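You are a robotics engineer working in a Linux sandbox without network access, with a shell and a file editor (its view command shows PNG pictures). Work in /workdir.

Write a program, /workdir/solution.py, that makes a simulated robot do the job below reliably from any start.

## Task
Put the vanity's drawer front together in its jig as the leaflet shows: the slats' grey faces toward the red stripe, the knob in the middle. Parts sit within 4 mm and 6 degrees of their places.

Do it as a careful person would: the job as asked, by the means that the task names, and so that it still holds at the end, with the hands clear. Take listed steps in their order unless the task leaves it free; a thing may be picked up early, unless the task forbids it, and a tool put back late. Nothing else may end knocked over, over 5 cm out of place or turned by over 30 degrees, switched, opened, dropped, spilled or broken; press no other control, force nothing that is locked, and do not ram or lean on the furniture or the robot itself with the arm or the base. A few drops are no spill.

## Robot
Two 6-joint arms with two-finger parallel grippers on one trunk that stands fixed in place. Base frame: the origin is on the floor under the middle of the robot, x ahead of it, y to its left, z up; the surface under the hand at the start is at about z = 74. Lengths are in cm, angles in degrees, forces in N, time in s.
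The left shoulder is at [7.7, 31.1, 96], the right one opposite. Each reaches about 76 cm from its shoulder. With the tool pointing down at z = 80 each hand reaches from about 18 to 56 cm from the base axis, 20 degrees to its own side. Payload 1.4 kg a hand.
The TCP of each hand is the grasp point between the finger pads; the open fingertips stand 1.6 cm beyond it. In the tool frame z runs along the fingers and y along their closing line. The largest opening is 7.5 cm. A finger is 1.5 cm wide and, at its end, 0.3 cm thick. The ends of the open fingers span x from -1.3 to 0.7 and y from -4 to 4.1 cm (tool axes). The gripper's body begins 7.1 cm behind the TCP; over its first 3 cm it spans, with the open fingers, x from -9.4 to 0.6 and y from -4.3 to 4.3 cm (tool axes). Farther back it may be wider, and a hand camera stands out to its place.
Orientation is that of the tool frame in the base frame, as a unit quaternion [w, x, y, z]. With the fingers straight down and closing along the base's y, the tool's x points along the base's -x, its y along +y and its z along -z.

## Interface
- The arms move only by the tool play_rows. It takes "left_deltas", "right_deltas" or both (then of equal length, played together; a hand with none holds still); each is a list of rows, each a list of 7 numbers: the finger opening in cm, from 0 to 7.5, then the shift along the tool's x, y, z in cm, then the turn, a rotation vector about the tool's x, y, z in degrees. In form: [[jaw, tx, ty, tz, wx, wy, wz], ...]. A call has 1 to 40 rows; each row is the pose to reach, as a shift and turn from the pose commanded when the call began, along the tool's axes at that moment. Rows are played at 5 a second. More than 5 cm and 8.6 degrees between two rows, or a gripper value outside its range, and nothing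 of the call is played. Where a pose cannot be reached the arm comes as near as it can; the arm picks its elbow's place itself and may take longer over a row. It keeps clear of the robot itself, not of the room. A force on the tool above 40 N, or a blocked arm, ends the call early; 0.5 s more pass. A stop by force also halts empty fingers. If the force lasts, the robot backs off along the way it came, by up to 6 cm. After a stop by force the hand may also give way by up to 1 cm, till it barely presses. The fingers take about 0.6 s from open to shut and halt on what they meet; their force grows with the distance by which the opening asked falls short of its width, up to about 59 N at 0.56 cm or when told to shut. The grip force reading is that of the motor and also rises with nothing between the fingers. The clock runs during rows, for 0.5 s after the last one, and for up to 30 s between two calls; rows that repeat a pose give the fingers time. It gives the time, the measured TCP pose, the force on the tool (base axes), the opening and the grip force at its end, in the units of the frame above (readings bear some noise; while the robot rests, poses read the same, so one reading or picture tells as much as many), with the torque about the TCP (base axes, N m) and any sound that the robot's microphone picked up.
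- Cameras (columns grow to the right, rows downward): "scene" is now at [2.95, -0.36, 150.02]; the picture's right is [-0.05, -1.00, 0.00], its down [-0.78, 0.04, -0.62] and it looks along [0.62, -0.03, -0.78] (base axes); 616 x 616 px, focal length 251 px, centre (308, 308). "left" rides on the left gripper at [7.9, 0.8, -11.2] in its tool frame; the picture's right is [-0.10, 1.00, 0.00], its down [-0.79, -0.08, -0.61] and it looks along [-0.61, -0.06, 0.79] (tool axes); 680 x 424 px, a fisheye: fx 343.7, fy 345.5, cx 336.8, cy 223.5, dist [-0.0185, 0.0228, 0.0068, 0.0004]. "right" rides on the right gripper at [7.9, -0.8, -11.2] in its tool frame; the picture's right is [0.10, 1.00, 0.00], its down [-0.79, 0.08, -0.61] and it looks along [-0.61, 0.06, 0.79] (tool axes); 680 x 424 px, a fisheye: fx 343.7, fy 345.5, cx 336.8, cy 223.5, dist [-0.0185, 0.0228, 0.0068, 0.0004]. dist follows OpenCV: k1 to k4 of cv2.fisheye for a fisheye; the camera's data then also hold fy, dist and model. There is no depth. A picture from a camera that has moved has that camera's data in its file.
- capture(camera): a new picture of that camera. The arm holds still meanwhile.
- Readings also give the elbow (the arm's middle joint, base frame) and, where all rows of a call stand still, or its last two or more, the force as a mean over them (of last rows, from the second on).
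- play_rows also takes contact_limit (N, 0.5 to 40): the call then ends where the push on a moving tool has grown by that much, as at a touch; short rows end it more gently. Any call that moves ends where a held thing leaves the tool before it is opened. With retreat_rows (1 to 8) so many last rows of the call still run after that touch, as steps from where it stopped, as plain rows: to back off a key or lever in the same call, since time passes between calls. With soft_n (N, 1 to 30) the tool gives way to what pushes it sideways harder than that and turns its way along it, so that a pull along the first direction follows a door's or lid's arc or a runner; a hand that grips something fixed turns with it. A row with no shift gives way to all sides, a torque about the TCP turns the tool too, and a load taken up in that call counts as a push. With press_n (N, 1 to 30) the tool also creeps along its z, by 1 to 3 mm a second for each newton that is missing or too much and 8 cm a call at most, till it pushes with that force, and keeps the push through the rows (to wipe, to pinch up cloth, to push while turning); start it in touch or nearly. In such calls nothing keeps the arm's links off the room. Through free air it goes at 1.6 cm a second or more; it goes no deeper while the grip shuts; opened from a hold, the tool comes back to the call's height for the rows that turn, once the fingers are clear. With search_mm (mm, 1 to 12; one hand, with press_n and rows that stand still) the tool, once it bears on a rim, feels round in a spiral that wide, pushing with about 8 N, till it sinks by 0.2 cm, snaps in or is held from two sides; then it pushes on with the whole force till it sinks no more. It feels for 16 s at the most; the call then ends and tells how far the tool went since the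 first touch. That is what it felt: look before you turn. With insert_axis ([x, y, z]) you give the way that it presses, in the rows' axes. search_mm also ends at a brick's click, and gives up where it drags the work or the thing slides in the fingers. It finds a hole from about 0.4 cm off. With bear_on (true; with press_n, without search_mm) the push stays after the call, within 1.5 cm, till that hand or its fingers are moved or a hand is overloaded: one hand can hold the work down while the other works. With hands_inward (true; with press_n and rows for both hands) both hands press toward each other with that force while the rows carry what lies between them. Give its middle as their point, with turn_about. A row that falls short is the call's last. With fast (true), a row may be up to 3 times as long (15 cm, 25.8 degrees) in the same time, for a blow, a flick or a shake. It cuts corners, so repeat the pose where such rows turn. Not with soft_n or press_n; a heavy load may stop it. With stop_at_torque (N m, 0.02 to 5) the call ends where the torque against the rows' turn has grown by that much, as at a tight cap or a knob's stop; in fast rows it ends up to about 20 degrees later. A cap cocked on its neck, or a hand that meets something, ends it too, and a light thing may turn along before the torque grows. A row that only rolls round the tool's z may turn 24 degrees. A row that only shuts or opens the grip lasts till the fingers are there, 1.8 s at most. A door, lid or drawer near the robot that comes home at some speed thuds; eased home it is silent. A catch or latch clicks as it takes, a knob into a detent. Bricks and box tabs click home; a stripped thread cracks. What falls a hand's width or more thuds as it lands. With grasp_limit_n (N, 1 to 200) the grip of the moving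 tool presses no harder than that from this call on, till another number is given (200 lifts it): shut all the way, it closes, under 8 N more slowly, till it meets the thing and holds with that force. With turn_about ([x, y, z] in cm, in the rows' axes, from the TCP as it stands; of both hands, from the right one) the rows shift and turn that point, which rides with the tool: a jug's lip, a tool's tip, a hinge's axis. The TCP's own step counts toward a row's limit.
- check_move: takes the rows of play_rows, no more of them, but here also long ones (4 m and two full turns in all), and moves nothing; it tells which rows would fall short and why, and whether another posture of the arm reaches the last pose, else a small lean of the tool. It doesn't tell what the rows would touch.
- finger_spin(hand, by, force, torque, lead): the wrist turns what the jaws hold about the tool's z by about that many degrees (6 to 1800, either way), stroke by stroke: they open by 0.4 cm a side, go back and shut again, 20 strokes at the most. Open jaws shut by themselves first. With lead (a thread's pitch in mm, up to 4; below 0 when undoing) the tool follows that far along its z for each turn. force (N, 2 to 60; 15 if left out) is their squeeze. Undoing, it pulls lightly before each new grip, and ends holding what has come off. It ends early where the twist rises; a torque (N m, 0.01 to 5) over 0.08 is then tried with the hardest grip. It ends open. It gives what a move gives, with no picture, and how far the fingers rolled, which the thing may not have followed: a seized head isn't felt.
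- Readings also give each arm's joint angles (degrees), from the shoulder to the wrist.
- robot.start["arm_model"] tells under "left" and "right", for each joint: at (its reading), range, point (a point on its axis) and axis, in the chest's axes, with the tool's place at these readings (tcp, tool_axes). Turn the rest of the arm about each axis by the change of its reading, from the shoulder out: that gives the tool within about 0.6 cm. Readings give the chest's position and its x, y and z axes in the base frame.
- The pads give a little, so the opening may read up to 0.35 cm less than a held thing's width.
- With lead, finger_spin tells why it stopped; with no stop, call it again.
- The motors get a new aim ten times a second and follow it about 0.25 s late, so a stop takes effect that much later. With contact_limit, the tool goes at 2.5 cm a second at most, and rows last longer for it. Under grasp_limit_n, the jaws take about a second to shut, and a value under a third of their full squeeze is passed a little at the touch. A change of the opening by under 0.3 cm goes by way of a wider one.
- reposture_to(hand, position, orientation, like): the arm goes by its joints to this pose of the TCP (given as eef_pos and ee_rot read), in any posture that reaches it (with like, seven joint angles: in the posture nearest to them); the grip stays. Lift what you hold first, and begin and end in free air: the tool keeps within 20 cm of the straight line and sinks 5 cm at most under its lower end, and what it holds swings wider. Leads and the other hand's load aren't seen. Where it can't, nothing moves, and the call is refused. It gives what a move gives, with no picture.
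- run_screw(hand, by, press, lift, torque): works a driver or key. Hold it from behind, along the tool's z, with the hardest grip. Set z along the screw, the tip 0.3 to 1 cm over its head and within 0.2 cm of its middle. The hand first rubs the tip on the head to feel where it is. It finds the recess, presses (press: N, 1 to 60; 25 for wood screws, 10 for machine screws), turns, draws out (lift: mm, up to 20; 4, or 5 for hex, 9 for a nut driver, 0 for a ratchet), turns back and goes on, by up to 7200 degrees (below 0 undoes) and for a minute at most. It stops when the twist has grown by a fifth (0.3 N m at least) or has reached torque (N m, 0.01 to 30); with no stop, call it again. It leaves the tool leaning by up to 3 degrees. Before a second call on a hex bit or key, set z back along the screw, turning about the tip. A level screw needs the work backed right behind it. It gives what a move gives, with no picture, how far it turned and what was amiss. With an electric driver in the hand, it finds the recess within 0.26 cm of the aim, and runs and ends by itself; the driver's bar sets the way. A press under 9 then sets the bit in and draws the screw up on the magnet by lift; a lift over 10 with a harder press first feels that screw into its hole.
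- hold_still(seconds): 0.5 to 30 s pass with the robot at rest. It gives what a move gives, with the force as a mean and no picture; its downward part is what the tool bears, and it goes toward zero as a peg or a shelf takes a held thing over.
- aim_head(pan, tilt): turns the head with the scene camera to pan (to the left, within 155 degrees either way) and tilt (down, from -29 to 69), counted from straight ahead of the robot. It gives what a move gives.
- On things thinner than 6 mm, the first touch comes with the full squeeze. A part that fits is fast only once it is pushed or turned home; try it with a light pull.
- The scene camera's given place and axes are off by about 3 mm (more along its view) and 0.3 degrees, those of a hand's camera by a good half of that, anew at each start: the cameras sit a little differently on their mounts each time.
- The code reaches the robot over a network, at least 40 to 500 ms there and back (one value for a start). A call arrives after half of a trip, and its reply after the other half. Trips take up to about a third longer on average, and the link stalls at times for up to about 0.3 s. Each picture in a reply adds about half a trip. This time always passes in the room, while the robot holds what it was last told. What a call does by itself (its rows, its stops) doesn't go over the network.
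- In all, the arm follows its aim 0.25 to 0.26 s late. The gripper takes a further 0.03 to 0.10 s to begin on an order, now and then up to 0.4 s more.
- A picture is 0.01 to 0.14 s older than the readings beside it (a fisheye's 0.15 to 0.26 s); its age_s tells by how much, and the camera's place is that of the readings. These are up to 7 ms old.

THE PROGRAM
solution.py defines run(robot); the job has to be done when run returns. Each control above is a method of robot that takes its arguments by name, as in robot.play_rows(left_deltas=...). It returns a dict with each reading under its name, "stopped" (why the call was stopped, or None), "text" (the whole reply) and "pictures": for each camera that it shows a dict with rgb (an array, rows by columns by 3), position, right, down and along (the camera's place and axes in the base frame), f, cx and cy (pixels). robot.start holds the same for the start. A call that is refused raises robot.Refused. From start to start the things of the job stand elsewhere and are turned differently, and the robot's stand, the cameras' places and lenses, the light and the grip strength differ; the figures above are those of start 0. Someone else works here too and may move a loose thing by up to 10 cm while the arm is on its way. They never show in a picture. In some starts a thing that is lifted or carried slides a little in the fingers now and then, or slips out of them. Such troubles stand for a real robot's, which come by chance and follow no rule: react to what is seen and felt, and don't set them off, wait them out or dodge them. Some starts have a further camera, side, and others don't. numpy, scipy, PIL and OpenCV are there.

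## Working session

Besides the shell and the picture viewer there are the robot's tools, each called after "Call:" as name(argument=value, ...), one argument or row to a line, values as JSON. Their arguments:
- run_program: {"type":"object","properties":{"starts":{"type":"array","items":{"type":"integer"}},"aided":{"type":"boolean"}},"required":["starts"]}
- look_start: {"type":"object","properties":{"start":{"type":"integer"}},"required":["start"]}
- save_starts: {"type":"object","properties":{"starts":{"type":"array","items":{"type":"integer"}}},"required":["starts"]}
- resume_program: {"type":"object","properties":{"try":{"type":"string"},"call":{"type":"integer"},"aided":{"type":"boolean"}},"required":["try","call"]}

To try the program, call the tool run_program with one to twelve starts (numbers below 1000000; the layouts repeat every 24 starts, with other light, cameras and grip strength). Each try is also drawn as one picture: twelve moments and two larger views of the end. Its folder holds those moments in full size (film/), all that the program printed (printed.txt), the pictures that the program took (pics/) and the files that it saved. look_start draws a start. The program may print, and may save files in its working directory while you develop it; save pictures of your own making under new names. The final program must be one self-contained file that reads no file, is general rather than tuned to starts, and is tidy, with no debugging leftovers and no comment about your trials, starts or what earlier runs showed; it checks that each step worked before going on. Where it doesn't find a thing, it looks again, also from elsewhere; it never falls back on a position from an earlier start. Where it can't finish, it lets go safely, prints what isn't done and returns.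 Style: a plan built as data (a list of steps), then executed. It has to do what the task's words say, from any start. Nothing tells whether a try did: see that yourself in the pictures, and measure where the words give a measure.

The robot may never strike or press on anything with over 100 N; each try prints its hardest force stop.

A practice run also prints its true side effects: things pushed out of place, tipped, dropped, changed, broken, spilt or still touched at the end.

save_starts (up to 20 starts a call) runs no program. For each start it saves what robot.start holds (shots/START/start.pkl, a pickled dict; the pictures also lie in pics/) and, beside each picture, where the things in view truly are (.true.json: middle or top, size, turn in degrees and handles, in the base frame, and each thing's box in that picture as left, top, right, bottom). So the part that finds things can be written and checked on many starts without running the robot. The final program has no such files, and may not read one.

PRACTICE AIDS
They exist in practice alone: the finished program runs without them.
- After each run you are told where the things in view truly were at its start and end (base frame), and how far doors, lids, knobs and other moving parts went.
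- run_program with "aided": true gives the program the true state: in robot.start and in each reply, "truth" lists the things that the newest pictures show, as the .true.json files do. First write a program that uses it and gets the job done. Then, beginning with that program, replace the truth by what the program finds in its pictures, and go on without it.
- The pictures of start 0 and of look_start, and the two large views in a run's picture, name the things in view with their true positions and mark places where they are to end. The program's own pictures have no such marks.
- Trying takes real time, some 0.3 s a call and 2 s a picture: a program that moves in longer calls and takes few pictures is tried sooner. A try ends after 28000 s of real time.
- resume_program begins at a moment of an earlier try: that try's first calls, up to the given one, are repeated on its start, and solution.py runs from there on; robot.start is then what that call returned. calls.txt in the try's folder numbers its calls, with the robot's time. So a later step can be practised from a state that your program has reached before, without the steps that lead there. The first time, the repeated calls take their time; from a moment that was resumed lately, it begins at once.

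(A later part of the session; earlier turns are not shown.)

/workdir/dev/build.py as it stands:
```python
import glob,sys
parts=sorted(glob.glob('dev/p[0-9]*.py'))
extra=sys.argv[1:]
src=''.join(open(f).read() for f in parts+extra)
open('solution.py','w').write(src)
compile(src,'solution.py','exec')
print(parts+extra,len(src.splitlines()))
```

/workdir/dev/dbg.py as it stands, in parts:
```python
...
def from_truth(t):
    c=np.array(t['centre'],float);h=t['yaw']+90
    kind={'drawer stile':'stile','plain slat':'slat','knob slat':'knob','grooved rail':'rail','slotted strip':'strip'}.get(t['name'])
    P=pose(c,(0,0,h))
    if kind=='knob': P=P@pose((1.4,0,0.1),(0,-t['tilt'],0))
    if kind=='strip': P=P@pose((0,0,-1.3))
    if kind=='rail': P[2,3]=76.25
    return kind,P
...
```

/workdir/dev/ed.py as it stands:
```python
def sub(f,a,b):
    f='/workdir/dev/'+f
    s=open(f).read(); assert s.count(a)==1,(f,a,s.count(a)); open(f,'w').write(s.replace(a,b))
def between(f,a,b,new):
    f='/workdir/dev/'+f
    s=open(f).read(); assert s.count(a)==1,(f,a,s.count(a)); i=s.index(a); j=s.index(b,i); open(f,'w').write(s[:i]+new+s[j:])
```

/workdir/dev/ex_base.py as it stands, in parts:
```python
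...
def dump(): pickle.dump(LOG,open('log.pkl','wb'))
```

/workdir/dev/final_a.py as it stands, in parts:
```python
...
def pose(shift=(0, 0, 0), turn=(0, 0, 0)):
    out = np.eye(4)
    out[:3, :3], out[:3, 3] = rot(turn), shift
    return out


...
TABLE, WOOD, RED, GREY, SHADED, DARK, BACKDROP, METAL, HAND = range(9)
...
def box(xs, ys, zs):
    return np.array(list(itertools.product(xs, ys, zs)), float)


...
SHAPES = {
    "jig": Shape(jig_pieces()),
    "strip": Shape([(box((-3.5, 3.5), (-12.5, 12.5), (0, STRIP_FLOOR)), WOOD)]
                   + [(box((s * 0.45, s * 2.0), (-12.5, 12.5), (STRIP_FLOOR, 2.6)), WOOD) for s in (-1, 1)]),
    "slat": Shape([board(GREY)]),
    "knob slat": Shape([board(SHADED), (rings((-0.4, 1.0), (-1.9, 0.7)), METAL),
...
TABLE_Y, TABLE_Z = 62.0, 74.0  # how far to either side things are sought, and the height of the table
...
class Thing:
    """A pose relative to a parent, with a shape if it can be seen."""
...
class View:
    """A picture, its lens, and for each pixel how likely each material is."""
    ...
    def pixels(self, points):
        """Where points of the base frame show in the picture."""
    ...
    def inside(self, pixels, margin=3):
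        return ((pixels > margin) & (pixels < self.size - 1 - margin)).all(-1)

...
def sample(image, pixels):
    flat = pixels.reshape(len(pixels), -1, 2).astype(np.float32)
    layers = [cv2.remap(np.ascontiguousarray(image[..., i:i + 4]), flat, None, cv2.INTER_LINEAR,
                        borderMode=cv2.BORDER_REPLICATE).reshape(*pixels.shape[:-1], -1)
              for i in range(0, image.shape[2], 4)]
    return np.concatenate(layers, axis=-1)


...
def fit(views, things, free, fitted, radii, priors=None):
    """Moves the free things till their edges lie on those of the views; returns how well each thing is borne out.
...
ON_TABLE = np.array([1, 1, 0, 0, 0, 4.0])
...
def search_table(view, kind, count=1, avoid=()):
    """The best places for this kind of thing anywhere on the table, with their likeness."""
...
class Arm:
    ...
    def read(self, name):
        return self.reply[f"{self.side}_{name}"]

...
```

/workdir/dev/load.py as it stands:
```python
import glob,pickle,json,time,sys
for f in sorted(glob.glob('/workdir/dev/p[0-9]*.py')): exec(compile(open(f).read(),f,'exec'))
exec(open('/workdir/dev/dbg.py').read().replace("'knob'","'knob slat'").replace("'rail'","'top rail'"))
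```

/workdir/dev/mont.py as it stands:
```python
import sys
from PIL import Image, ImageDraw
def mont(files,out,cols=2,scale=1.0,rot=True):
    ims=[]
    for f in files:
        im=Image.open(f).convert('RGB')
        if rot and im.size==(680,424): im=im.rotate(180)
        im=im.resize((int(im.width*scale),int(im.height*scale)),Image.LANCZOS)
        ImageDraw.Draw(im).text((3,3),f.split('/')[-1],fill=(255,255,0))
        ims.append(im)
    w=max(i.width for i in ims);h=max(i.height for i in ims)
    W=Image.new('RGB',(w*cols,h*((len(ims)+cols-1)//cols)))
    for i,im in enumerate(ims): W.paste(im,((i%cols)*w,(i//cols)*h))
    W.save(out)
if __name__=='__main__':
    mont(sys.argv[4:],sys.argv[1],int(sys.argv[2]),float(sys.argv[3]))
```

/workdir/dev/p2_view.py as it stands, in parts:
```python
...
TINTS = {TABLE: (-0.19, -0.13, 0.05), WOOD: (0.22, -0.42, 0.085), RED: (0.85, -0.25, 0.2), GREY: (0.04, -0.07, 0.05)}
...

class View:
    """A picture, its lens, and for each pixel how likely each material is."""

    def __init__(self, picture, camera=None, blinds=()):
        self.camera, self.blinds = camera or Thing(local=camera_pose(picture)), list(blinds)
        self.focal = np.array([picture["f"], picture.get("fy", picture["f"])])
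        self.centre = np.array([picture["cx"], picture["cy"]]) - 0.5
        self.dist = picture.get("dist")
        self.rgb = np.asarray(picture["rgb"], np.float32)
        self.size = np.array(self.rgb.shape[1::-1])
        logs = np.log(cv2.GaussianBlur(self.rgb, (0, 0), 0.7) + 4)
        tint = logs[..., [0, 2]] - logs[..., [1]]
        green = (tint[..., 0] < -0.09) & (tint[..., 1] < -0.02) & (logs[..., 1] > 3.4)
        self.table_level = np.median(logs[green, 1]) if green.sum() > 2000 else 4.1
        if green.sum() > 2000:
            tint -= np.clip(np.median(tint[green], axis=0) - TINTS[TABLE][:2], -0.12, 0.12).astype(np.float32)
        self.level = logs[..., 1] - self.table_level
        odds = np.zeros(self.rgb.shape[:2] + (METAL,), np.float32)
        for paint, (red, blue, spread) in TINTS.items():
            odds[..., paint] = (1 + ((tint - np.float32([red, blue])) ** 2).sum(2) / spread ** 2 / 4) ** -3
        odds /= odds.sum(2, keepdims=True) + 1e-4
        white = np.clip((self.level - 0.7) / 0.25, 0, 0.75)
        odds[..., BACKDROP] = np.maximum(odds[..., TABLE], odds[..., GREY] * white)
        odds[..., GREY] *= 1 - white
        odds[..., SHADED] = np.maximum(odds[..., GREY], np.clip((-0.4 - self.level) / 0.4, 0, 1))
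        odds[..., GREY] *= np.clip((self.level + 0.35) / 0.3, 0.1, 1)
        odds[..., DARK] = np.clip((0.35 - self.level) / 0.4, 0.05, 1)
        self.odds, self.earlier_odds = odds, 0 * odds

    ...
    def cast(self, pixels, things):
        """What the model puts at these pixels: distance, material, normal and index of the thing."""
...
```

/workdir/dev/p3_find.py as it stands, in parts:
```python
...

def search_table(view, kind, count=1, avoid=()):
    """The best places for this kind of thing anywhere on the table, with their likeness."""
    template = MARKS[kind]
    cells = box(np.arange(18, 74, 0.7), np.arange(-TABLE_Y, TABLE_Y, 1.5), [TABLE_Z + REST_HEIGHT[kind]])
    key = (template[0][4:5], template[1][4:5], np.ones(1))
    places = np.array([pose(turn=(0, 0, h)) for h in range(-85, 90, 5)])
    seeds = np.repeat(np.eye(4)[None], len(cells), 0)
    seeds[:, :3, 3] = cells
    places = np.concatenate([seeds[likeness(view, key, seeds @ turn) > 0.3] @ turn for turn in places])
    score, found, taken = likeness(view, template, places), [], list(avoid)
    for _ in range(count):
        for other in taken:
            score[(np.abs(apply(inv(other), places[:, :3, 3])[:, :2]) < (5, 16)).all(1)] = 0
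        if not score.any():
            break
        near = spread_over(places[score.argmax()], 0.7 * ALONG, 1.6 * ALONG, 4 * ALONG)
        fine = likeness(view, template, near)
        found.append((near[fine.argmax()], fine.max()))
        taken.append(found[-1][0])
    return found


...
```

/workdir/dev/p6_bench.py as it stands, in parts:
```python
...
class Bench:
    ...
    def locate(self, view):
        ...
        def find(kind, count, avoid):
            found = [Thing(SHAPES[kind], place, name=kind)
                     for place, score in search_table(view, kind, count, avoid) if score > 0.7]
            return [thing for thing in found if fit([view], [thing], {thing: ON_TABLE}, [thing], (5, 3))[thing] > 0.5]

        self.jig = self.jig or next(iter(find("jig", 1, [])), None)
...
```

```bash
cd /workdir; cat > dev/t_tint.py <<'E'
exec(open('dev/load.py').read())
import os
rows={c:[] for c in ('scene','left','right')}
ks=sorted(int(k) for k in os.listdir('shots'))
grid=box(np.arange(22,66,1.),np.arange(-45,45,1.),[TABLE_Z])
for k in ks:
    s=pickle.load(open(f'shots/{k}/start.pkl','rb'))
    for c in rows:
        v=View(s['pictures'][c])
        logs = np.log(cv2.GaussianBlur(v.rgb, (0, 0), 0.7) + 4); tint = logs[..., [0, 2]] - logs[..., [1]]
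        px=v.pixels(grid); px=px[v.inside(px)]
        T=sample(np.dstack([tint,logs[...,1]]),px[None])[0]
        m=np.median(T,0); near=np.abs(T[:,:2]-m[:2]).max(1)<0.07
        green = (tint[..., 0] < -0.09) & (tint[..., 1] < -0.02) & (logs[..., 1] > 3.4)
        g=np.median(tint[green],0) if green.sum()>2000 else [np.nan]*2
        rows[c].append([k,len(px),*m,near.mean(),green.sum()/1000,*g,v.table_level,*np.percentile(T[near,2],[5,95])])
for c,r in rows.items():
    r=np.array(r); print(c,'k n t0 t1 lvl near green g0 g1 level l5 l95')
    print(np.nanpercentile(r,[0,2,50,98,100],axis=0)); print(' std',np.nanstd(r,0))
    print(' warm',r[np.argsort(-r[:,2])[:4]][:,[0,2,3,4,6]].tolist().__repr__()[:0],[(int(x[0]),round(x[2],2),round(x[3],2)) for x in r[np.argsort(-r[:,2])[:4]].tolist()])
    print(' cold',[(int(x[0]),round(x[2],2),round(x[3],2)) for x in r[np.argsort(r[:,2])[:3]].tolist()])
    print(' blue',[(int(x[0]),round(x[2],2),round(x[3],2)) for x in r[np.argsort(-r[:,3])[:3]].tolist()])
    print(' dark',[(int(x[0]),round(x[4],2)) for x in r[np.argsort(r[:,4])[:3]].tolist()],'bright',[(int(x[0]),round(x[4],2)) for x in r[np.argsort(-r[:,4])[:3]].tolist()])
pickle.dump(rows,open('/tmp/tints.pkl','wb'))
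E
python3 dev/t_tint.py
```

```text
scene k n t0 t1 lvl near green g0 g1 level l5 l95
[[   0.   3960.     -0.29   -0.24    4.13    0.61    0.07   -0.3    -0.24    4.02    3.86    4.33]
 [   2.86 3960.     -0.26   -0.22    4.15    0.62   31.85   -0.27   -0.22    4.09    3.87    4.38]
 [1046.5  3960.     -0.18   -0.15    4.34    0.74   59.29   -0.19   -0.15    4.31    4.08    4.58]
 [1115.14 3960.     -0.11   -0.07    4.55    0.78   88.63   -0.13   -0.08    4.54    4.31    4.77]
 [1118.   3960.     -0.05    0.01    4.62    0.79   91.65   -0.11   -0.04    4.61    4.42    4.81]]
 std [396.     0.     0.04   0.04   0.11   0.04  15.66   0.04   0.04   0.12   0.11   0.1 ]
 warm  [(156, -0.05, -0.18), (1010, -0.05, -0.19), (1110, -0.1, -0.24), (1070, -0.12, -0.22)]
 cold [(2, -0.29, -0.09), (1102, -0.28, -0.05), (1017, -0.27, -0.04)]
 blue [(1114, -0.24, 0.01), (1017, -0.27, -0.04), (1102, -0.28, -0.05)]
 dark [(2, 4.13), (1077, 4.15), (1046, 4.15)] bright [(1086, 4.62), (20, 4.56), (1079, 4.56)]
left k n t0 t1 lvl near green g0 g1 level l5 l95
[[   0.   2897.     -0.33   -0.34    3.99    0.55    3.85   -0.35   -0.33    4.04    3.66    4.16]
 [   2.86 2914.02   -0.25   -0.23    4.13    0.56  112.08   -0.26   -0.23    4.23    3.79    4.34]
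 [1046.5  3063.5    -0.17   -0.15    4.38    0.64  133.66   -0.19   -0.15    4.46    4.12    4.6 ]
 [1115.14 3875.56   -0.1    -0.07    4.63    0.74  170.39   -0.12   -0.07    4.7     4.38    4.86]
 [1118.   3960.     -0.05   -0.06    4.68    0.75  173.78   -0.09   -0.06    4.76    4.48    4.9 ]]
 std [396.   348.6    0.04   0.04   0.13   0.04  18.69   0.04   0.04   0.13   0.15   0.13]
 warm  [(1068, -0.05, -0.24), (1021, -0.08, -0.24), (1018, -0.1, -0.19), (20, -0.1, -0.19)]
 cold [(1117, -0.33, -0.07), (1034, -0.27, -0.07), (1087, -0.26, -0.1)]
 blue [(1097, -0.23, -0.06), (1017, -0.23, -0.06), (1081, -0.18, -0.06)]
 dark [(1097, 3.99), (1071, 3.99), (1074, 4.12)] bright [(1030, 4.68), (1091, 4.67), (1051, 4.67)]
right k n t0 t1 lvl near green g0 g1 level l5 l95
[[   0.   3039.     -0.23   -0.23    4.09    0.06    6.32   -0.26   -0.25    3.94    3.82    4.3 ]
 [   2.86 3058.72   -0.22   -0.21    4.15    0.28  105.82   -0.24   -0.23    4.02    3.87    4.34]
 [1046.5  3114.5    -0.16   -0.14    4.41    0.62  140.7    -0.18   -0.15    4.29    4.14    4.6 ]
 [1115.14 3925.     -0.07   -0.04    4.63    0.72  170.44   -0.11   -0.06    4.55    4.41    4.84]
 [1118.   3948.     -0.04   -0.03    4.88    0.73  172.14   -0.09   -0.05    4.78    4.66    5.04]]
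 std [396.   248.18   0.04   0.04   0.13   0.08  17.88   0.04   0.04   0.14   0.13   0.13]
 warm  [(11, -0.04, -0.17), (1071, -0.04, -0.17), (2, -0.06, -0.18), (13, -0.08, -0.2)]
 cold [(1068, -0.23, -0.14), (1107, -0.23, -0.04), (1085, -0.22, -0.08)]
 blue [(1047, -0.18, -0.03), (1107, -0.23, -0.04), (1090, -0.19, -0.04)]
 dark [(1049, 4.09), (1035, 4.13), (1054, 4.14)] bright [(1118, 4.88), (1030, 4.68), (1022, 4.66)]
```

```bash
cd /workdir; cat > /tmp/e.py <<'E'
exec(open('dev/ed.py').read())
between('p2_view.py','''        green = (tint[..., 0] < -0.09)''','''        odds = np.zeros(self.rgb.shape[:2]''','''        table_tint, table_level = table_colour(tint, logs[..., 1])
        tint -= np.float32(table_tint - TINTS[TABLE][:2])
        self.level = logs[..., 1] - table_level
''')
sub('p2_view.py','''class View:
''','''def table_colour(tint, level):
    """The tint and the log brightness of the table in a picture: the commonest green, whatever the cast of the light."""
    green = (tint.sum(2) < -0.14) & (tint[..., 0] < 0.03) & (level > 3.4)
    if green.sum() < 2000:
        return np.array(TINTS[TABLE][:2]), 4.1
    green &= np.abs(tint - np.median(tint[green], axis=0)).max(2) < 0.1
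    return np.median(tint[green], axis=0), np.median(level[green])


class View:
'''.replace("The tint and the log brightness of the table in a picture: the commonest green, whatever the cast of the light.","The table's tint and log brightness in a picture: those of the commonest green, whatever the light's cast."))
E
python3 /tmp/e.py; grep -n table_level dev/*.py | grep -v "^dev/t_"; cat > dev/t_tint2.py <<'E'
exec(open('dev/load.py').read())
import os
from PIL import Image
def both(rgb):
    logs = np.log(cv2.GaussianBlur(np.float32(rgb), (0, 0), 0.7) + 4); tint = logs[..., [0, 2]] - logs[..., [1]]
    green = (tint[..., 0] < -0.09) & (tint[..., 1] < -0.02) & (logs[..., 1] > 3.4)
    old=(*np.median(tint[green],0),np.median(logs[green,1])) if green.sum()>2000 else (-.19,-.13,4.1)
    t,l=table_colour(tint,logs[...,1])
    return np.array(old),np.r_[t,l],green.sum()
for d in sorted(glob.glob(sys.argv[1])):
  line=d[-12:]
  for cam in ('left','right'):
    fs=sorted(glob.glob(f'{d}/pics/*{cam}.png'))[::2]
    if not fs: continue
    R=[both(np.array(Image.open(f).convert('RGB'))) for f in fs]
    o=np.array([r[0] for r in R]); n=np.array([r[1] for r in R])
    dev=np.abs(n-np.median(n,0))[:,:2].max(1)
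    line+=f' | {cam} {len(fs)} new {np.median(n,0)} maxdev {dev.max():.2f} ({fs[dev.argmax()][-14:-4]}) old dev {np.abs(o-np.median(o,0))[:,:2].max():.2f} diff {np.abs(o-n).max(0)}'
  print(line,flush=True)
E
(python3 dev/t_tint2.py 'runs/028_*' > /tmp/r1.txt 2>&1 & python3 dev/t_tint2.py 'runs/022_*' > /tmp/r2.txt 2>&1; wait); cat /tmp/r1.txt /tmp/r2.txt
```

```text
dev/clean_prev.py:258:        self.table_level = np.median(logs[green, 1]) if green.sum() > 2000 else 4.1
dev/clean_prev.py:261:        self.level = logs[..., 1] - self.table_level
dev/final_a.py:277:        self.table_level = np.median(logs[green, 1]) if green.sum() > 2000 else 4.1
dev/final_a.py:280:        self.level = logs[..., 1] - self.table_level
dev/p2_view.py:63:        table_tint, table_level = table_colour(tint, logs[..., 1])
dev/p2_view.py:65:        self.level = logs[..., 1] - table_level
028_start154 | left 20 new [-0.17 -0.14  4.05] maxdev 0.05 (s/223_left) old dev 0.04 diff [0.01 0.   0.03] | right 20 new [-0.16 -0.12  4.14] maxdev 0.04 (/239_right) old dev 0.04 diff [0.01 0.01 0.07]
028_start155 | left 20 new [-0.21 -0.08  4.41] maxdev 0.02 (s/000_left) old dev 0.02 diff [0. 0. 0.] | right 19 new [-0.24 -0.05  4.24] maxdev 0.03 (/243_right) old dev 0.02 diff [0.02 0.01 0.22]
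028_start156 | left 1 new [-0.16 -0.15  4.27] maxdev 0.00 (s/000_left) old dev 0.00 diff [0. 0. 0.] | right 1 new [-0.17 -0.17  4.14] maxdev 0.00 (/000_right) old dev 0.00 diff [0. 0. 0.]
028_start157 | left 20 new [-0.17 -0.15  4.44] maxdev 0.02 (s/206_left) old dev 0.02 diff [0. 0. 0.] | right 20 new [-0.24 -0.11  4.28] maxdev 0.04 (/238_right) old dev 0.03 diff [0.01 0.01 0.07]
028_start158 | left 21 new [-0.12 -0.2   4.34] maxdev 0.02 (s/234_left) old dev 0.02 diff [0.02 0.01 0.11] | right 21 new [-0.16 -0.18  4.28] maxdev 0.03 (/267_right) old dev 0.02 diff [0.01 0.01 0.04]
028_start159 | left 19 new [-0.19 -0.15  4.21] maxdev 0.02 (s/223_left) old dev 0.02 diff [0. 0. 0.] | right 19 new [-0.14 -0.14  4.14] maxdev 0.03 (/240_right) old dev 0.02 diff [0.01 0.   0.08]
028_start160 | left 20 new [-0.11 -0.23  4.21] maxdev 0.02 (s/230_left) old dev 0.01 diff [0.02 0.01 0.07] | right 20 new [-0.16 -0.21  4.37] maxdev 0.02 (/253_right) old dev 0.01 diff [0.01 0.   0.03]
028_start161 | left 19 new [-0.21 -0.12  4.44] maxdev 0.02 (s/221_left) old dev 0.01 diff [0. 0. 0.] | right 19 new [-0.17 -0.17  4.34] maxdev 0.04 (/237_right) old dev 0.04 diff [0.01 0.   0.02]
028_start162 | left 20 new [-0.21 -0.12  4.34] maxdev 0.02 (s/213_left) old dev 0.02 diff [0. 0. 0.] | right 20 new [-0.19 -0.15  4.15] maxdev 0.05 (/248_right) old dev 0.04 diff [0.   0.01 0.01]
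028_start163 | left 19 new [-0.17 -0.19  4.38] maxdev 0.02 (s/223_left) old dev 0.02 diff [0.   0.   0.02] | right 19 new [-0.21 -0.18  4.2 ] maxdev 0.04 (/240_right) old dev 0.04 diff [0. 0. 0.]
022_start100 | left 4 new [-0.17 -0.14  4.34] maxdev 0.01 (s/093_left) old dev 0.01 diff [0.   0.   0.01] | right 10 new [-0.26 -0.09  4.25] maxdev 0.01 (/080_right) old dev 0.01 diff [0.   0.   0.03]
022_start101 | left 20 new [-0.22 -0.06  4.29] maxdev 0.01 (s/013_left) old dev 0.01 diff [0.   0.   0.04] | right 28 new [-0.22 -0.06  4.27] maxdev 0.01 (/047_right) old dev 0.01 diff [0.01 0.01 0.07]
022_start102 | left 7 new [-0.22 -0.16  4.17] maxdev 0.01 (s/117_left) old dev 0.01 diff [0. 0. 0.] | right 10 new [-0.18 -0.14  4.17] maxdev 0.04 (/091_right) old dev 0.03 diff [0.   0.   0.01]
022_start103 | left 6 new [-0.18 -0.12  4.26] maxdev 0.01 (s/015_left) old dev 0.01 diff [0. 0. 0.] | right 15 new [-0.13 -0.16  4.06] maxdev 0.02 (/159_right) old dev 0.01 diff [0.01 0.   0.02]
022_start104 | left 5 new [-0.16 -0.13  4.31] maxdev 0.03 (s/008_left) old dev 0.03 diff [0.   0.   0.01] | right 12 new [-0.13 -0.19  4.01] maxdev 0.04 (/023_right) old dev 0.04 diff [0.01 0.02 0.13]
022_start105 | left 11 new [-0.15 -0.21  4.53] maxdev 0.01 (s/048_left) old dev 0.01 diff [0.   0.   0.02] | right 6 new [-0.13 -0.22  4.15] maxdev 0.04 (/099_right) old dev 0.02 diff [0.01 0.01 0.03]
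022_start106 | left 6 new [-0.19 -0.13  4.45] maxdev 0.01 (s/014_left) old dev 0.01 diff [0. 0. 0.] | right 11 new [-0.19 -0.13  4.3 ] maxdev 0.04 (/083_right) old dev 0.04 diff [0.   0.   0.02]
022_start109 | left 10 new [-0.2  -0.09  4.61] maxdev 0.01 (s/096_left) old dev 0.01 diff [0. 0. 0.] | right 5 new [-0.14 -0.11  4.39] maxdev 0.01 (/028_right) old dev 0.01 diff [0.   0.   0.04]
```

```bash
cd /workdir; cat > dev/t_survey.py <<'E'
exec(open('dev/load.py').read())
import os
ks=sorted(int(k) for k in os.listdir('shots'))[int(sys.argv[1])::2]
out=[]
for k in ks:
    s=pickle.load(open(f'shots/{k}/start.pkl','rb'))
    v=View(s['pictures']['scene'])
    tr=[from_truth(t) for t in json.load(open(f'shots/{k}/pics/000_scene.true.json'))['things']]
    j=search_table(v,'jig',2); st=search_table(v,'strip',3,[j[0][0]]); r=search_table(v,'top rail',2,[j[0][0]])
    for kind,found,n in (('jig',j,1),('strip',st,2),('top rail',r,1)):
        for i,(p,sc) in enumerate(found):
            t=Thing(SHAPES[kind],p,name=kind); sup=fit([v],[t],{t:ON_TABLE},[t],(5,3))[t]
            c=[np.linalg.norm((P-t.local)[:2,3]) for kk,P in tr+[('jig',pose((48,-5,74)))] if kk==kind]
            out.append((k,kind,i<n,float(sc),sup,min(c) if c else np.nan))
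pickle.dump(out,open(f'/tmp/sv{sys.argv[1]}.pkl','wb'))
E
export OMP_NUM_THREADS=1; time (python3 dev/t_survey.py 0 & python3 dev/t_survey.py 1; wait); cat > /tmp/sv.py <<'E'
import pickle,numpy as np
o=pickle.load(open('/tmp/sv0.pkl','rb'))+pickle.load(open('/tmp/sv1.pkl','rb'))
f=lambda L:[(x[0],round(x[3],2),round(x[4],2),round(float(x[5]),1)) for x in L]
for kind in ('jig','strip','top rail'):
    T=[x for x in o if x[1]==kind and x[2]]; F=[x for x in o if x[1]==kind and not x[2]]
    print(kind,len(T),'low score',f(sorted(T,key=lambda x:x[3])[:5]))
    print('   low sup',f(sorted(T,key=lambda x:x[4])[:5]))
    print('   far',f(sorted([x for x in T if x[5]==x[5]],key=lambda x:-x[5])[:5]))
    print('   false',f(sorted(F,key=lambda x:-x[3])[:4]),f(sorted(F,key=lambda x:-x[4])[:4]))
E
python3 /tmp/sv.py
```

```text
jig 144 low score [(1055, 0.86, 0.89, 0.9), (1050, 0.86, 0.91, 0.3), (1007, 0.88, 0.88, 0.2), (1098, 0.9, 0.87, 0.7), (1031, 0.92, 0.89, 0.2)]
   low sup [(1056, 0.98, 0.85, 0.0), (1098, 0.9, 0.87, 0.7), (1007, 0.88, 0.88, 0.2), (1061, 0.96, 0.88, 0.5), (1104, 0.98, 0.88, 0.4)]
   far [(1033, 0.99, 0.98, 1.5), (1068, 0.99, 0.97, 1.0), (1052, 0.98, 0.98, 1.0), (1014, 0.98, 0.97, 1.0), (1008, 0.94, 0.95, 1.0)]
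   false [(1043, 0.42, 0.0, 70.5), (13, 0.41, 0.05, 69.5), (18, 0.4, 0.03, 70.0), (1103, 0.4, 0.03, 71.7)] [(1075, 0.26, 0.44, 32.7), (19, 0.25, 0.37, 35.1), (1037, 0.31, 0.34, 25.9), (1015, 0.34, 0.28, 28.7)]
strip 288 low score [(1055, 0.32, 0.08, 8.9), (1061, 0.33, 0.07, 47.3), (1031, 0.34, 0.07, 9.1), (1055, 0.35, 0.23, 1.1), (1016, 0.38, 0.15, 12.5)]
   low sup [(1040, 0.39, 0.01, 59.2), (1061, 0.33, 0.07, 47.3), (1031, 0.34, 0.07, 9.1), (1055, 0.32, 0.08, 8.9), (6, 0.38, 0.09, 8.8)]
   far [(1010, 0.98, 0.76, 69.5), (2, 0.97, 0.76, 69.1), (1106, 0.97, 0.76, 69.1), (1082, 0.97, 0.77, 68.8), (1058, 0.97, 0.76, 68.7)]
   false [(1073, 0.52, 0.28, 11.9), (1097, 0.5, 0.31, 13.4), (1033, 0.49, 0.4, 9.2), (1043, 0.47, 0.17, 101.9)] [(1009, 0.47, 0.45, 9.4), (1, 0.44, 0.42, 11.1), (1057, 0.46, 0.41, 9.6), (1033, 0.49, 0.4, 9.2)]
top rail 144 low score [(1050, 0.7, 0.82, 0.3), (1098, 0.72, 0.8, 1.6), (1074, 0.75, 0.81, 0.2), (1060, 0.77, 0.76, 0.6), (1031, 0.8, 0.92, 0.5)]
   low sup [(1060, 0.77, 0.76, 0.6), (1007, 0.84, 0.78, 0.4), (1055, 0.84, 0.79, 0.8), (1098, 0.72, 0.8, 1.6), (1074, 0.75, 0.81, 0.2)]
   far [(1098, 0.72, 0.8, 1.6), (1033, 0.99, 0.96, 1.3), (1027, 0.99, 0.95, 1.1), (1108, 0.99, 0.96, 1.0), (1014, 0.99, 0.96, 0.9)]
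   false [(1027, 0.81, 0.02, 96.7), (1000, 0.8, 0.04, 102.6), (1066, 0.78, 0.02, 94.1), (156, 0.76, 0.04, 102.0)] [(1016, 0.51, 0.87, 53.7), (1115, 0.57, 0.84, 56.1), (1007, 0.56, 0.82, 44.9), (1083, 0.49, 0.82, 47.1)]
real	2m28.734s
user	2m42.002s
sys	1m41.071s
```

```bash
cd /workdir; python3 dev/mont.py v/a.png 3 0.8 shots/1055/pics/000_scene.png shots/1050/pics/000_scene.png shots/1098/pics/000_scene.png shots/1061/pics/000_scene.png shots/1027/pics/000_scene.png shots/1060/pics/000_scene.png
```

```text
(no output)
```

View /workdir/v/a.png

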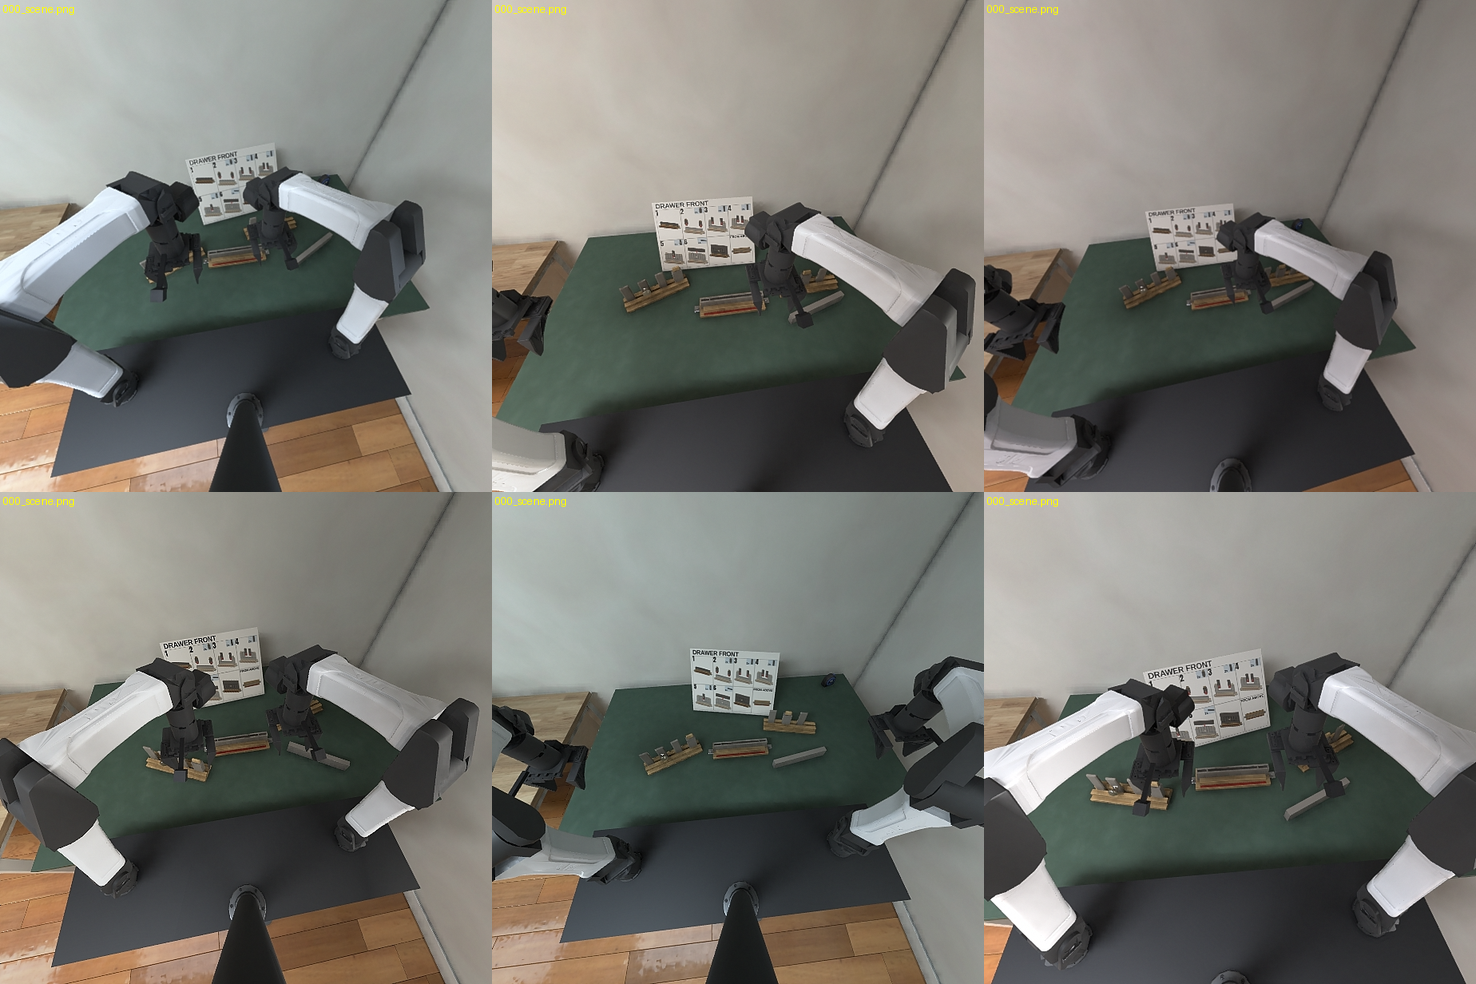

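```bash
cd /workdir; cat > /tmp/e.py <<'E'
exec(open('dev/ed.py').read())
sub('p6_bench.py','''                     for place, score in search_table(view, kind, count, avoid) if score > 0.7]
            return [thing for thing in found if fit([view], [thing], {thing: ON_TABLE}, [thing], (5, 3))[thing] > 0.5]
''','''                     for place, score in search_table(view, kind, count + 2, avoid) if score > 0.7]
            return [each for each in found if fit([view], [each], {each: ON_TABLE}, [each], (5, 3))[each] > 0.5][:count]
''')
sub('p3_find.py','def search_table(view, kind, count=1, avoid=()):','def search_table(view, kind, count, avoid):')
E
python3 /tmp/e.py; python3 dev/build.py; python3 dev/unused.py; cat >> /tmp/sv.py <<'E'
print('--- arms aside')
def aside(k):
    s=pickle.load(open(f'/workdir/shots/{k}/start.pkl','rb')); return min(abs(s['left_eef_pos'][1]),abs(s['right_eef_pos'][1]))>38
ok={k for k in {x[0] for x in o} if aside(k)}; print(len(ok))
for kind in ('jig','strip','top rail'):
    T=[x for x in o if x[1]==kind and x[2] and x[0] in ok]
    print(kind,'low score',f(sorted(T,key=lambda x:x[3])[:4]),'low sup',f(sorted(T,key=lambda x:x[4])[:4]))
print([x for x in o if x[0] in (156,1010) and x[2]])
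E
python3 /tmp/sv.py | sed -n '/---/,$p'; python3 - <<'E'
import pickle,numpy as np
r=pickle.load(open('/tmp/tints.pkl','rb'))
for c in ('left','right'):
    a=np.array(r[c]); a=a[a[:,5]>0.4]
    print(c,'warm',a[np.argsort(-a[:,2])[:4]][:,[0,2,3]].round(2).tolist(),'cold',a[np.argsort(a[:,2])[:2]][:,[0,2,3]].round(2).tolist(),'sum',(a[:,2]+a[:,3]).max().round(2),(a[:,2]+a[:,3]).min().round(2),a[np.argmin(a[:,2]+a[:,3]),0],a[np.argmax(a[:,2]+a[:,3]),0])
E
```

```text
['dev/p1_geom.py', 'dev/p1b_shapes.py', 'dev/p2_view.py', 'dev/p3_find.py', 'dev/p4_arm.py', 'dev/p5_holds.py', 'dev/p6_bench.py', 'dev/p7_job.py'] 1714
{100: 189, 110: 84, 120: 0, 125: 0, 130: 0}
--- arms aside
86
jig low score [(1026, 0.97, 0.96, 0.5), (1056, 0.98, 0.85, 0.0), (0, 0.98, 0.98, 0.3), (1063, 0.98, 0.98, 0.5)] low sup [(1056, 0.98, 0.85, 0.0), (1104, 0.98, 0.88, 0.4), (14, 0.98, 0.9, 0.6), (1011, 0.99, 0.94, 0.3)]
strip low score [(1080, 0.86, 0.79, 0.5), (1056, 0.86, 0.77, 0.2), (0, 0.86, 0.78, 0.4), (1104, 0.87, 0.79, 0.4)] low sup [(1004, 0.95, 0.64, 0.5), (1014, 0.96, 0.67, 1.0), (0, 0.96, 0.67, 0.3), (1076, 0.95, 0.68, 0.1)]
top rail low score [(1002, 0.9, 0.95, 0.5), (18, 0.94, 0.96, 0.9), (1026, 0.96, 0.95, 0.5), (1066, 0.96, 0.95, 0.5)] low sup [(1079, 0.99, 0.93, 0.1), (20, 0.99, 0.94, 0.2), (1066, 0.96, 0.95, 0.5), (1071, 0.99, 0.95, 0.7)]
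[(156, 'jig', True, 0.9866825784279035, 0.9852887554796345, np.float64(0.48388279781984206)), (156, 'strip', True, 0.9562395546102266, 0.7402277184896289, np.float64(0.6237830541069044)), (156, 'strip', True, 0.9543108268493894, 0.7333956495357351, np.float64(0.5021115509602959)), (156, 'top rail', True, 0.9885169064655058, 0.9571440472134783, np.float64(0.3841680734759068)), (1010, 'jig', True, 0.9860477000769907, 0.9771033374591449, np.float64(0.5529799862780271)), (1010, 'strip', True, 0.978940437915591, 0.7638450027302591, np.float64(69.48958164608969)), (1010, 'strip', True, 0.7704114017006995, 0.6061311863856165, np.float64(0.47486559676035534)), (1010, 'top rail', True, 0.9873063844083645, 0.9634978106854156, np.float64(0.5353334783159364))]
left warm [[1068.0, -0.05, -0.24], [1021.0, -0.08, -0.24], [1018.0, -0.1, -0.19], [20.0, -0.1, -0.19]] cold [[1117.0, -0.33, -0.07], [1034.0, -0.27, -0.07]] sum -0.23 -0.45 1094.0 1107.0
right warm [[1071.0, -0.04, -0.17], [2.0, -0.06, -0.18], [13.0, -0.08, -0.2], [1026.0, -0.08, -0.16]] cold [[1068.0, -0.23, -0.14], [1107.0, -0.23, -0.04]] sum -0.21 -0.38 1048.0 1047.0
```

Call:
run_program(
  starts=[156,1010,1068,1021,1071,1117,1097,1118,1048,1033],
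  aided=false,
)

```text
start 156: the program ran to its end; ended at 583 s after 218 calls; force stops 0; side effects: none; picture: runs/035_start156/film.png
truly, at the start (base frame, cm): drawer stile middle [51.9, 16.5, 80.1], turned -119.0 degrees; plain slat middle [55.0, 22.2, 80.1], turned -119.0 degrees; plain slat middle [61.1, 33.3, 80.1], turned -119.0 degrees; knob slat middle [56.8, 28.6, 80.0], turned -119.0 degrees; plain slat middle [55.2, -28.4, 80.1], turned -78.0 degrees; plain slat middle [58.1, -42.1, 80.1], turned -78.0 degrees; drawer stile middle [56.6, -35.3, 80.1], turned -78.0 degrees; grooved rail middle [36.0, -33.1, 76.2], turned -107.0 degrees; slotted strip middle [57.0, -37.2, 75.3], turned -78.0 degrees; slotted strip middle [56.5, 24.8, 75.3], turned -119.0 degrees
truly, at the end (base frame, cm): drawer stile middle [48.0, 5.0, 83.0], turned -90.0 degrees; plain slat middle [48.0, 1.5, 82.9], turned -90.0 degrees; plain slat middle [48.0, -1.7, 82.9], turned -90.0 degrees; knob slat middle [46.6, -5.0, 82.9], turned -90.0 degrees; plain slat middle [48.0, -11.5, 82.9], turned -90.0 degrees; plain slat middle [48.0, -8.3, 82.9], turned -90.0 degrees; drawer stile middle [48.0, -15.0, 83.0], turned -90.0 degrees; grooved rail middle [48.0, -4.9, 88.2], turned -90.0 degrees; slotted strip middle [57.0, -37.2, 75.3], turned -78.0 degrees; slotted strip middle [56.4, 24.8, 75.3], turned -118.0 degrees

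start 1010: the program ran to its end; ended at 600 s after 220 calls; force stops 0; side effects: none; picture: runs/035_start1010/film.png
truly, at the start (base frame, cm): drawer stile middle [42.9, 20.4, 80.1], turned -95.0 degrees; plain slat middle [43.4, 26.9, 80.1], turned -95.0 degrees; plain slat middle [44.5, 39.5, 80.1], turned -95.0 degrees; knob slat middle [42.4, 33.5, 80.0], turned -95.0 degrees; plain slat middle [63.4, -27.1, 80.1], turned -89.0 degrees; plain slat middle [63.5, -41.1, 80.1], turned -89.0 degrees; drawer stile middle [63.4, -34.1, 80.1], turned -89.0 degrees; grooved rail middle [43.5, -31.0, 76.2], turned -93.0 degrees; slotted strip middle [43.7, 29.9, 75.3], turned -95.0 degrees
truly, at the end (base frame, cm): drawer stile middle [48.0, 5.0, 83.0], turned -90.0 degrees; plain slat middle [48.0, 1.5, 82.9], turned -90.0 degrees; plain slat middle [48.0, -1.7, 82.9], turned -90.0 degrees; knob slat middle [46.6, -5.0, 82.9], turned -90.0 degrees; plain slat middle [48.0, -11.5, 82.9], turned -90.0 degrees; plain slat middle [48.0, -8.3, 82.9], turned -90.0 degrees; drawer stile middle [48.0, -15.0, 83.0], turned -90.0 degrees; grooved rail middle [48.0, -5.0, 88.2], turned -90.0 degrees; slotted strip middle [43.7, 29.9, 75.3], turned -95.0 degrees; slotted strip middle [63.5, -36.1, 75.3], turned -89.0 degrees

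start 1068: the program ran to its end; ended at 550 s after 215 calls; force stops 0; side effects: none; picture: runs/035_start1068/film.png
truly, at the start (base frame, cm): drawer stile middle [51.9, 16.5, 80.1], turned -119.0 degrees; plain slat middle [55.0, 22.2, 80.1], turned -119.0 degrees; plain slat middle [61.1, 33.3, 80.1], turned -119.0 degrees; knob slat middle [56.8, 28.6, 80.0], turned -119.0 degrees; plain slat middle [55.2, -28.4, 80.1], turned -78.0 degrees; plain slat middle [58.1, -42.1, 80.1], turned -78.0 degrees; drawer stile middle [56.6, -35.3, 80.1], turned -78.0 degrees; grooved rail middle [36.0, -33.1, 76.2], turned -107.0 degrees; slotted strip middle [57.0, -37.2, 75.3], turned -78.0 degrees; slotted strip middle [56.5, 24.8, 75.3], turned -119.0 degrees
truly, at the end (base frame, cm): drawer stile middle [48.0, 5.1, 83.0], turned -90.0 degrees; plain slat middle [48.0, 1.5, 82.9], turned -90.0 degrees; plain slat middle [48.0, -1.7, 82.9], turned -90.0 degrees; knob slat middle [46.6, -5.0, 82.9], turned -90.0 degrees; plain slat middle [48.0, -11.4, 82.9], turned -90.0 degrees; plain slat middle [48.0, -8.2, 82.9], turned -90.0 degrees; drawer stile middle [48.0, -14.9, 83.0], turned -90.0 degrees; grooved rail middle [48.0, -4.9, 88.2], turned -90.0 degrees; slotted strip middle [57.0, -37.2, 75.3], turned -78.0 degrees; slotted strip middle [56.4, 24.9, 75.3], turned -118.0 degrees

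start 1021: the program ran to its end; ended at 535 s after 221 calls; force stops 0; side effects: none; picture: runs/035_start1021/film.png
truly, at the start (base frame, cm): drawer stile middle [49.9, 20.9, 80.1], turned -109.0 degrees; plain slat middle [52.0, 27.1, 80.1], turned -109.0 degrees; plain slat middle [56.2, 39.1, 80.1], turned -109.0 degrees; knob slat middle [52.7, 33.7, 80.0], turned -109.0 degrees; plain slat middle [62.9, -21.2, 80.1], turned -109.0 degrees; plain slat middle [58.3, -34.4, 80.1], turned -109.0 degrees; drawer stile middle [60.6, -27.8, 80.1], turned -109.0 degrees; grooved rail middle [40.8, -39.3, 76.2], turned -123.0 degrees; slotted strip middle [53.0, 29.9, 75.3], turned -109.0 degrees; slotted strip middle [60.0, -29.7, 75.3], turned -109.0 degrees
truly, at the end (base frame, cm): drawer stile middle [48.0, 5.0, 83.0], turned -90.0 degrees; plain slat middle [48.0, 1.5, 82.9], turned -90.0 degrees; plain slat middle [48.0, -1.7, 82.9], turned -90.0 degrees; knob slat middle [46.6, -5.0, 82.9], turned -90.0 degrees; plain slat middle [48.0, -11.5, 82.9], turned -90.0 degrees; plain slat middle [48.0, -8.3, 82.9], turned -90.0 degrees; drawer stile middle [48.0, -15.0, 83.0], turned -90.0 degrees; grooved rail middle [48.0, -5.0, 88.2], turned -90.0 degrees; slotted strip middle [53.0, 29.9, 75.3], turned -109.0 degrees; slotted strip middle [59.9, -29.7, 75.3], turned -109.0 degrees

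start 1071: the program ran to its end; ended at 597 s after 220 calls; force stops 0; side effects: none; picture: runs/035_start1071/film.png
truly, at the start (base frame, cm): drawer stile middle [40.6, 10.6, 80.1], turned -116.0 degrees; plain slat middle [43.5, 16.4, 80.1], turned -116.0 degrees; plain slat middle [49.1, 27.8, 80.1], turned -116.0 degrees; knob slat middle [44.9, 22.9, 80.0], turned -116.0 degrees; plain slat middle [60.2, -26.0, 80.1], turned -107.0 degrees; plain slat middle [56.1, -39.4, 80.1], turned -107.0 degrees; drawer stile middle [58.1, -32.7, 80.1], turned -107.0 degrees; grooved rail middle [41.5, -30.8, 76.2], turned -91.0 degrees; slotted strip middle [44.8, 19.1, 75.3], turned -116.0 degrees; slotted strip middle [57.5, -34.6, 75.3], turned -107.0 degrees
truly, at the end (base frame, cm): drawer stile middle [48.0, 5.0, 83.0], turned -90.0 degrees; plain slat middle [48.0, 1.5, 82.9], turned -90.0 degrees; plain slat middle [48.0, -1.7, 82.9], turned -90.0 degrees; knob slat middle [46.6, -4.9, 82.9], turned -90.0 degrees; plain slat middle [48.0, -11.5, 82.9], turned -90.0 degrees; plain slat middle [48.0, -8.3, 82.9], turned -90.0 degrees; drawer stile middle [48.0, -15.0, 83.0], turned -90.0 degrees; grooved rail middle [48.0, -5.0, 88.2], turned -90.0 degrees; slotted strip middle [44.6, 19.2, 75.3], turned -116.0 degrees; slotted strip middle [57.5, -34.6, 75.3], turned -107.0 degrees

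start 1117: the program ran to its end; ended at 1085 s after 399 calls; force stops 0; side effects: none; picture: runs/035_start1117/film.png
truly, at the start (base frame, cm): drawer stile middle [49.9, 21.0, 80.1], turned -109.0 degrees; plain slat middle [52.0, 27.1, 80.1], turned -109.0 degrees; plain slat middle [56.2, 39.1, 80.1], turned -109.0 degrees; knob slat middle [52.7, 33.8, 80.0], turned -109.0 degrees; plain slat middle [63.0, -21.2, 80.1], turned -109.0 degrees; plain slat middle [58.3, -34.4, 80.1], turned -109.0 degrees; drawer stile middle [60.6, -27.8, 80.1], turned -109.0 degrees; grooved rail middle [40.8, -39.3, 76.2], turned -123.0 degrees; slotted strip middle [53.0, 29.9, 75.3], turned -109.0 degrees; slotted strip middle [60.0, -29.7, 75.3], turned -109.0 degrees
truly, at the end (base frame, cm): drawer stile middle [48.0, 5.0, 83.0], turned -90.0 degrees; plain slat middle [48.0, 1.5, 82.9], turned -90.0 degrees; plain slat middle [48.0, -1.7, 82.9], turned -90.0 degrees; knob slat middle [46.6, -4.9, 82.9], turned 90.0 degrees; plain slat middle [48.0, -11.5, 82.9], turned -90.0 degrees; plain slat middle [48.0, -8.3, 82.9], turned -90.0 degrees; drawer stile middle [48.0, -15.0, 83.0], turned -90.0 degrees; grooved rail middle [48.0, -4.9, 88.2], turned -90.0 degrees; slotted strip middle [53.0, 29.9, 75.3], turned -109.0 degrees; slotted strip middle [60.0, -29.7, 75.3], turned -109.0 degrees
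Try 1 with the knob slat: the held knob slat could not be measured
Try 2 with the knob slat: the held knob slat could not be measured
Try 3 with the knob slat: the held knob slat could not be measured
Try 4 with the knob slat: the held knob slat could not be measured
Try 5 with the knob slat: the held knob slat could not be measured
Try 6 with the knob slat: the held knob slat could not be measured

start 1097: the program ran to its end; ended at 555 s after 226 calls; force stops 0; side effects: none; picture: runs/035_start1097/film.png
truly, at the start (base frame, cm): drawer stile middle [40.4, 14.5, 80.1], turned -101.0 degrees; plain slat middle [41.7, 20.9, 80.1], turned -101.0 degrees; plain slat middle [44.2, 33.4, 80.1], turned -101.0 degrees; knob slat middle [41.4, 27.6, 80.0], turned -101.0 degrees; plain slat middle [56.8, -22.3, 80.1], turned -102.0 degrees; plain slat middle [53.8, -36.0, 80.1], turned -102.0 degrees; drawer stile middle [55.3, -29.2, 80.1], turned -102.0 degrees; grooved rail middle [34.3, -34.2, 76.2], turned -113.0 degrees; slotted strip middle [42.3, 23.9, 75.3], turned -101.0 degrees; slotted strip middle [54.9, -31.1, 75.3], turned -102.0 degrees
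truly, at the end (base frame, cm): drawer stile middle [48.0, 5.0, 83.0], turned -90.0 degrees; plain slat middle [48.0, 1.5, 82.9], turned -90.0 degrees; plain slat middle [48.0, -1.7, 82.9], turned -90.0 degrees; knob slat middle [46.6, -5.0, 82.9], turned -90.0 degrees; plain slat middle [48.0, -11.5, 82.9], turned -90.0 degrees; plain slat middle [48.0, -8.3, 82.9], turned -90.0 degrees; drawer stile middle [48.0, -15.0, 83.0], turned -90.0 degrees; grooved rail middle [48.0, -5.0, 88.2], turned -90.0 degrees; slotted strip middle [41.8, 23.9, 75.3], turned -101.0 degrees; slotted strip middle [54.9, -31.1, 75.3], turned -102.0 degrees

start 1118: the program ran to its end; ended at 584 s after 214 calls; force stops 0; side effects: none; picture: runs/035_start1118/film.png
truly, at the start (base frame, cm): drawer stile middle [50.2, 19.1, 80.1], turned -93.0 degrees; plain slat middle [50.6, 25.6, 80.1], turned -93.0 degrees; plain slat middle [51.3, 38.3, 80.1], turned -93.0 degrees; knob slat middle [49.3, 32.2, 80.0], turned -93.0 degrees; plain slat middle [62.6, -30.1, 80.1], turned -124.0 degrees; plain slat middle [54.8, -41.7, 80.1], turned -124.0 degrees; drawer stile middle [58.7, -35.9, 80.1], turned -124.0 degrees; grooved rail middle [35.4, -24.8, 76.2], turned -80.0 degrees; slotted strip middle [50.7, 28.6, 75.3], turned -93.0 degrees; slotted strip middle [57.5, -37.5, 75.3], turned -124.0 degrees
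truly, at the end (base frame, cm): drawer stile middle [48.0, 5.1, 83.0], turned -90.0 degrees; plain slat middle [48.0, 1.5, 82.9], turned -90.0 degrees; plain slat middle [48.0, -1.7, 82.9], turned -90.0 degrees; knob slat middle [46.6, -5.0, 82.9], turned -90.0 degrees; plain slat middle [48.0, -11.4, 82.9], turned -90.0 degrees; plain slat middle [48.0, -8.2, 82.9], turned -90.0 degrees; drawer stile middle [48.0, -14.9, 83.0], turned -90.0 degrees; grooved rail middle [48.0, -4.9, 88.2], turned -90.0 degrees; slotted strip middle [50.7, 28.6, 75.3], turned -93.0 degrees; slotted strip middle [57.5, -37.5, 75.3], turned -124.0 degrees

start 1048: the program ran to its end; ended at 629 s after 217 calls; force stops 0; side effects: none; picture: runs/035_start1048/film.png
truly, at the start (base frame, cm): drawer stile middle [53.0, 20.7, 80.1], turned -70.0 degrees; plain slat middle [50.8, 26.8, 80.1], turned -70.0 degrees; plain slat middle [46.6, 38.8, 80.1], turned -70.0 degrees; knob slat middle [47.2, 32.4, 80.0], turned -70.0 degrees; plain slat middle [57.5, -17.0, 80.1], turned -73.0 degrees; plain slat middle [61.6, -30.4, 80.1], turned -73.0 degrees; drawer stile middle [59.5, -23.7, 80.1], turned -73.0 degrees; grooved rail middle [35.3, -34.2, 76.2], turned -123.0 degrees; slotted strip middle [49.8, 29.7, 75.3], turned -70.0 degrees
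truly, at the end (base frame, cm): drawer stile middle [48.0, 5.0, 83.0], turned -90.0 degrees; plain slat middle [48.0, 1.5, 82.9], turned -90.0 degrees; plain slat middle [48.0, -1.7, 82.9], turned -90.0 degrees; knob slat middle [46.6, -4.9, 82.9], turned -90.0 degrees; plain slat middle [48.0, -11.5, 82.9], turned -90.0 degrees; plain slat middle [48.0, -8.3, 82.9], turned -90.0 degrees; drawer stile middle [48.0, -15.0, 83.0], turned -90.0 degrees; grooved rail middle [48.0, -4.9, 88.2], turned -90.0 degrees; slotted strip middle [49.8, 29.7, 75.3], turned -70.0 degrees; slotted strip middle [60.1, -25.6, 75.3], turned -73.0 degrees

start 1033: the program ran to its end; ended at 614 s after 224 calls; force stops 0; side effects: none; picture: runs/035_start1033/film.png
truly, at the start (base frame, cm): drawer stile middle [42.6, 12.8, 80.1], turned -115.0 degrees; plain slat middle [45.4, 18.7, 80.1], turned -115.0 degrees; plain slat middle [50.8, 30.2, 80.1], turned -115.0 degrees; knob slat middle [46.7, 25.3, 80.0], turned -115.0 degrees; plain slat middle [55.4, -28.8, 80.1], turned -97.0 degrees; plain slat middle [53.7, -42.7, 80.1], turned -97.0 degrees; drawer stile middle [54.5, -35.7, 80.1], turned -97.0 degrees; grooved rail middle [40.2, -29.5, 76.2], turned -97.0 degrees; slotted strip middle [46.7, 21.4, 75.3], turned -115.0 degrees; slotted strip middle [54.3, -37.7, 75.3], turned -97.0 degrees
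truly, at the end (base frame, cm): drawer stile middle [48.0, 5.0, 83.0], turned -90.0 degrees; plain slat middle [48.0, 1.5, 82.9], turned -90.0 degrees; plain slat middle [48.0, -1.7, 82.9], turned -90.0 degrees; knob slat middle [46.6, -5.0, 82.9], turned -90.0 degrees; plain slat middle [48.0, -11.5, 82.9], turned -90.0 degrees; plain slat middle [48.0, -8.3, 82.9], turned -90.0 degrees; drawer stile middle [48.0, -15.0, 83.0], turned -90.0 degrees; grooved rail middle [48.0, -5.0, 88.2], turned -90.0 degrees; slotted strip middle [54.3, -37.7, 75.3], turned -97.0 degrees; slotted strip middle [46.4, 21.6, 75.3], turned -115.0 degrees
```

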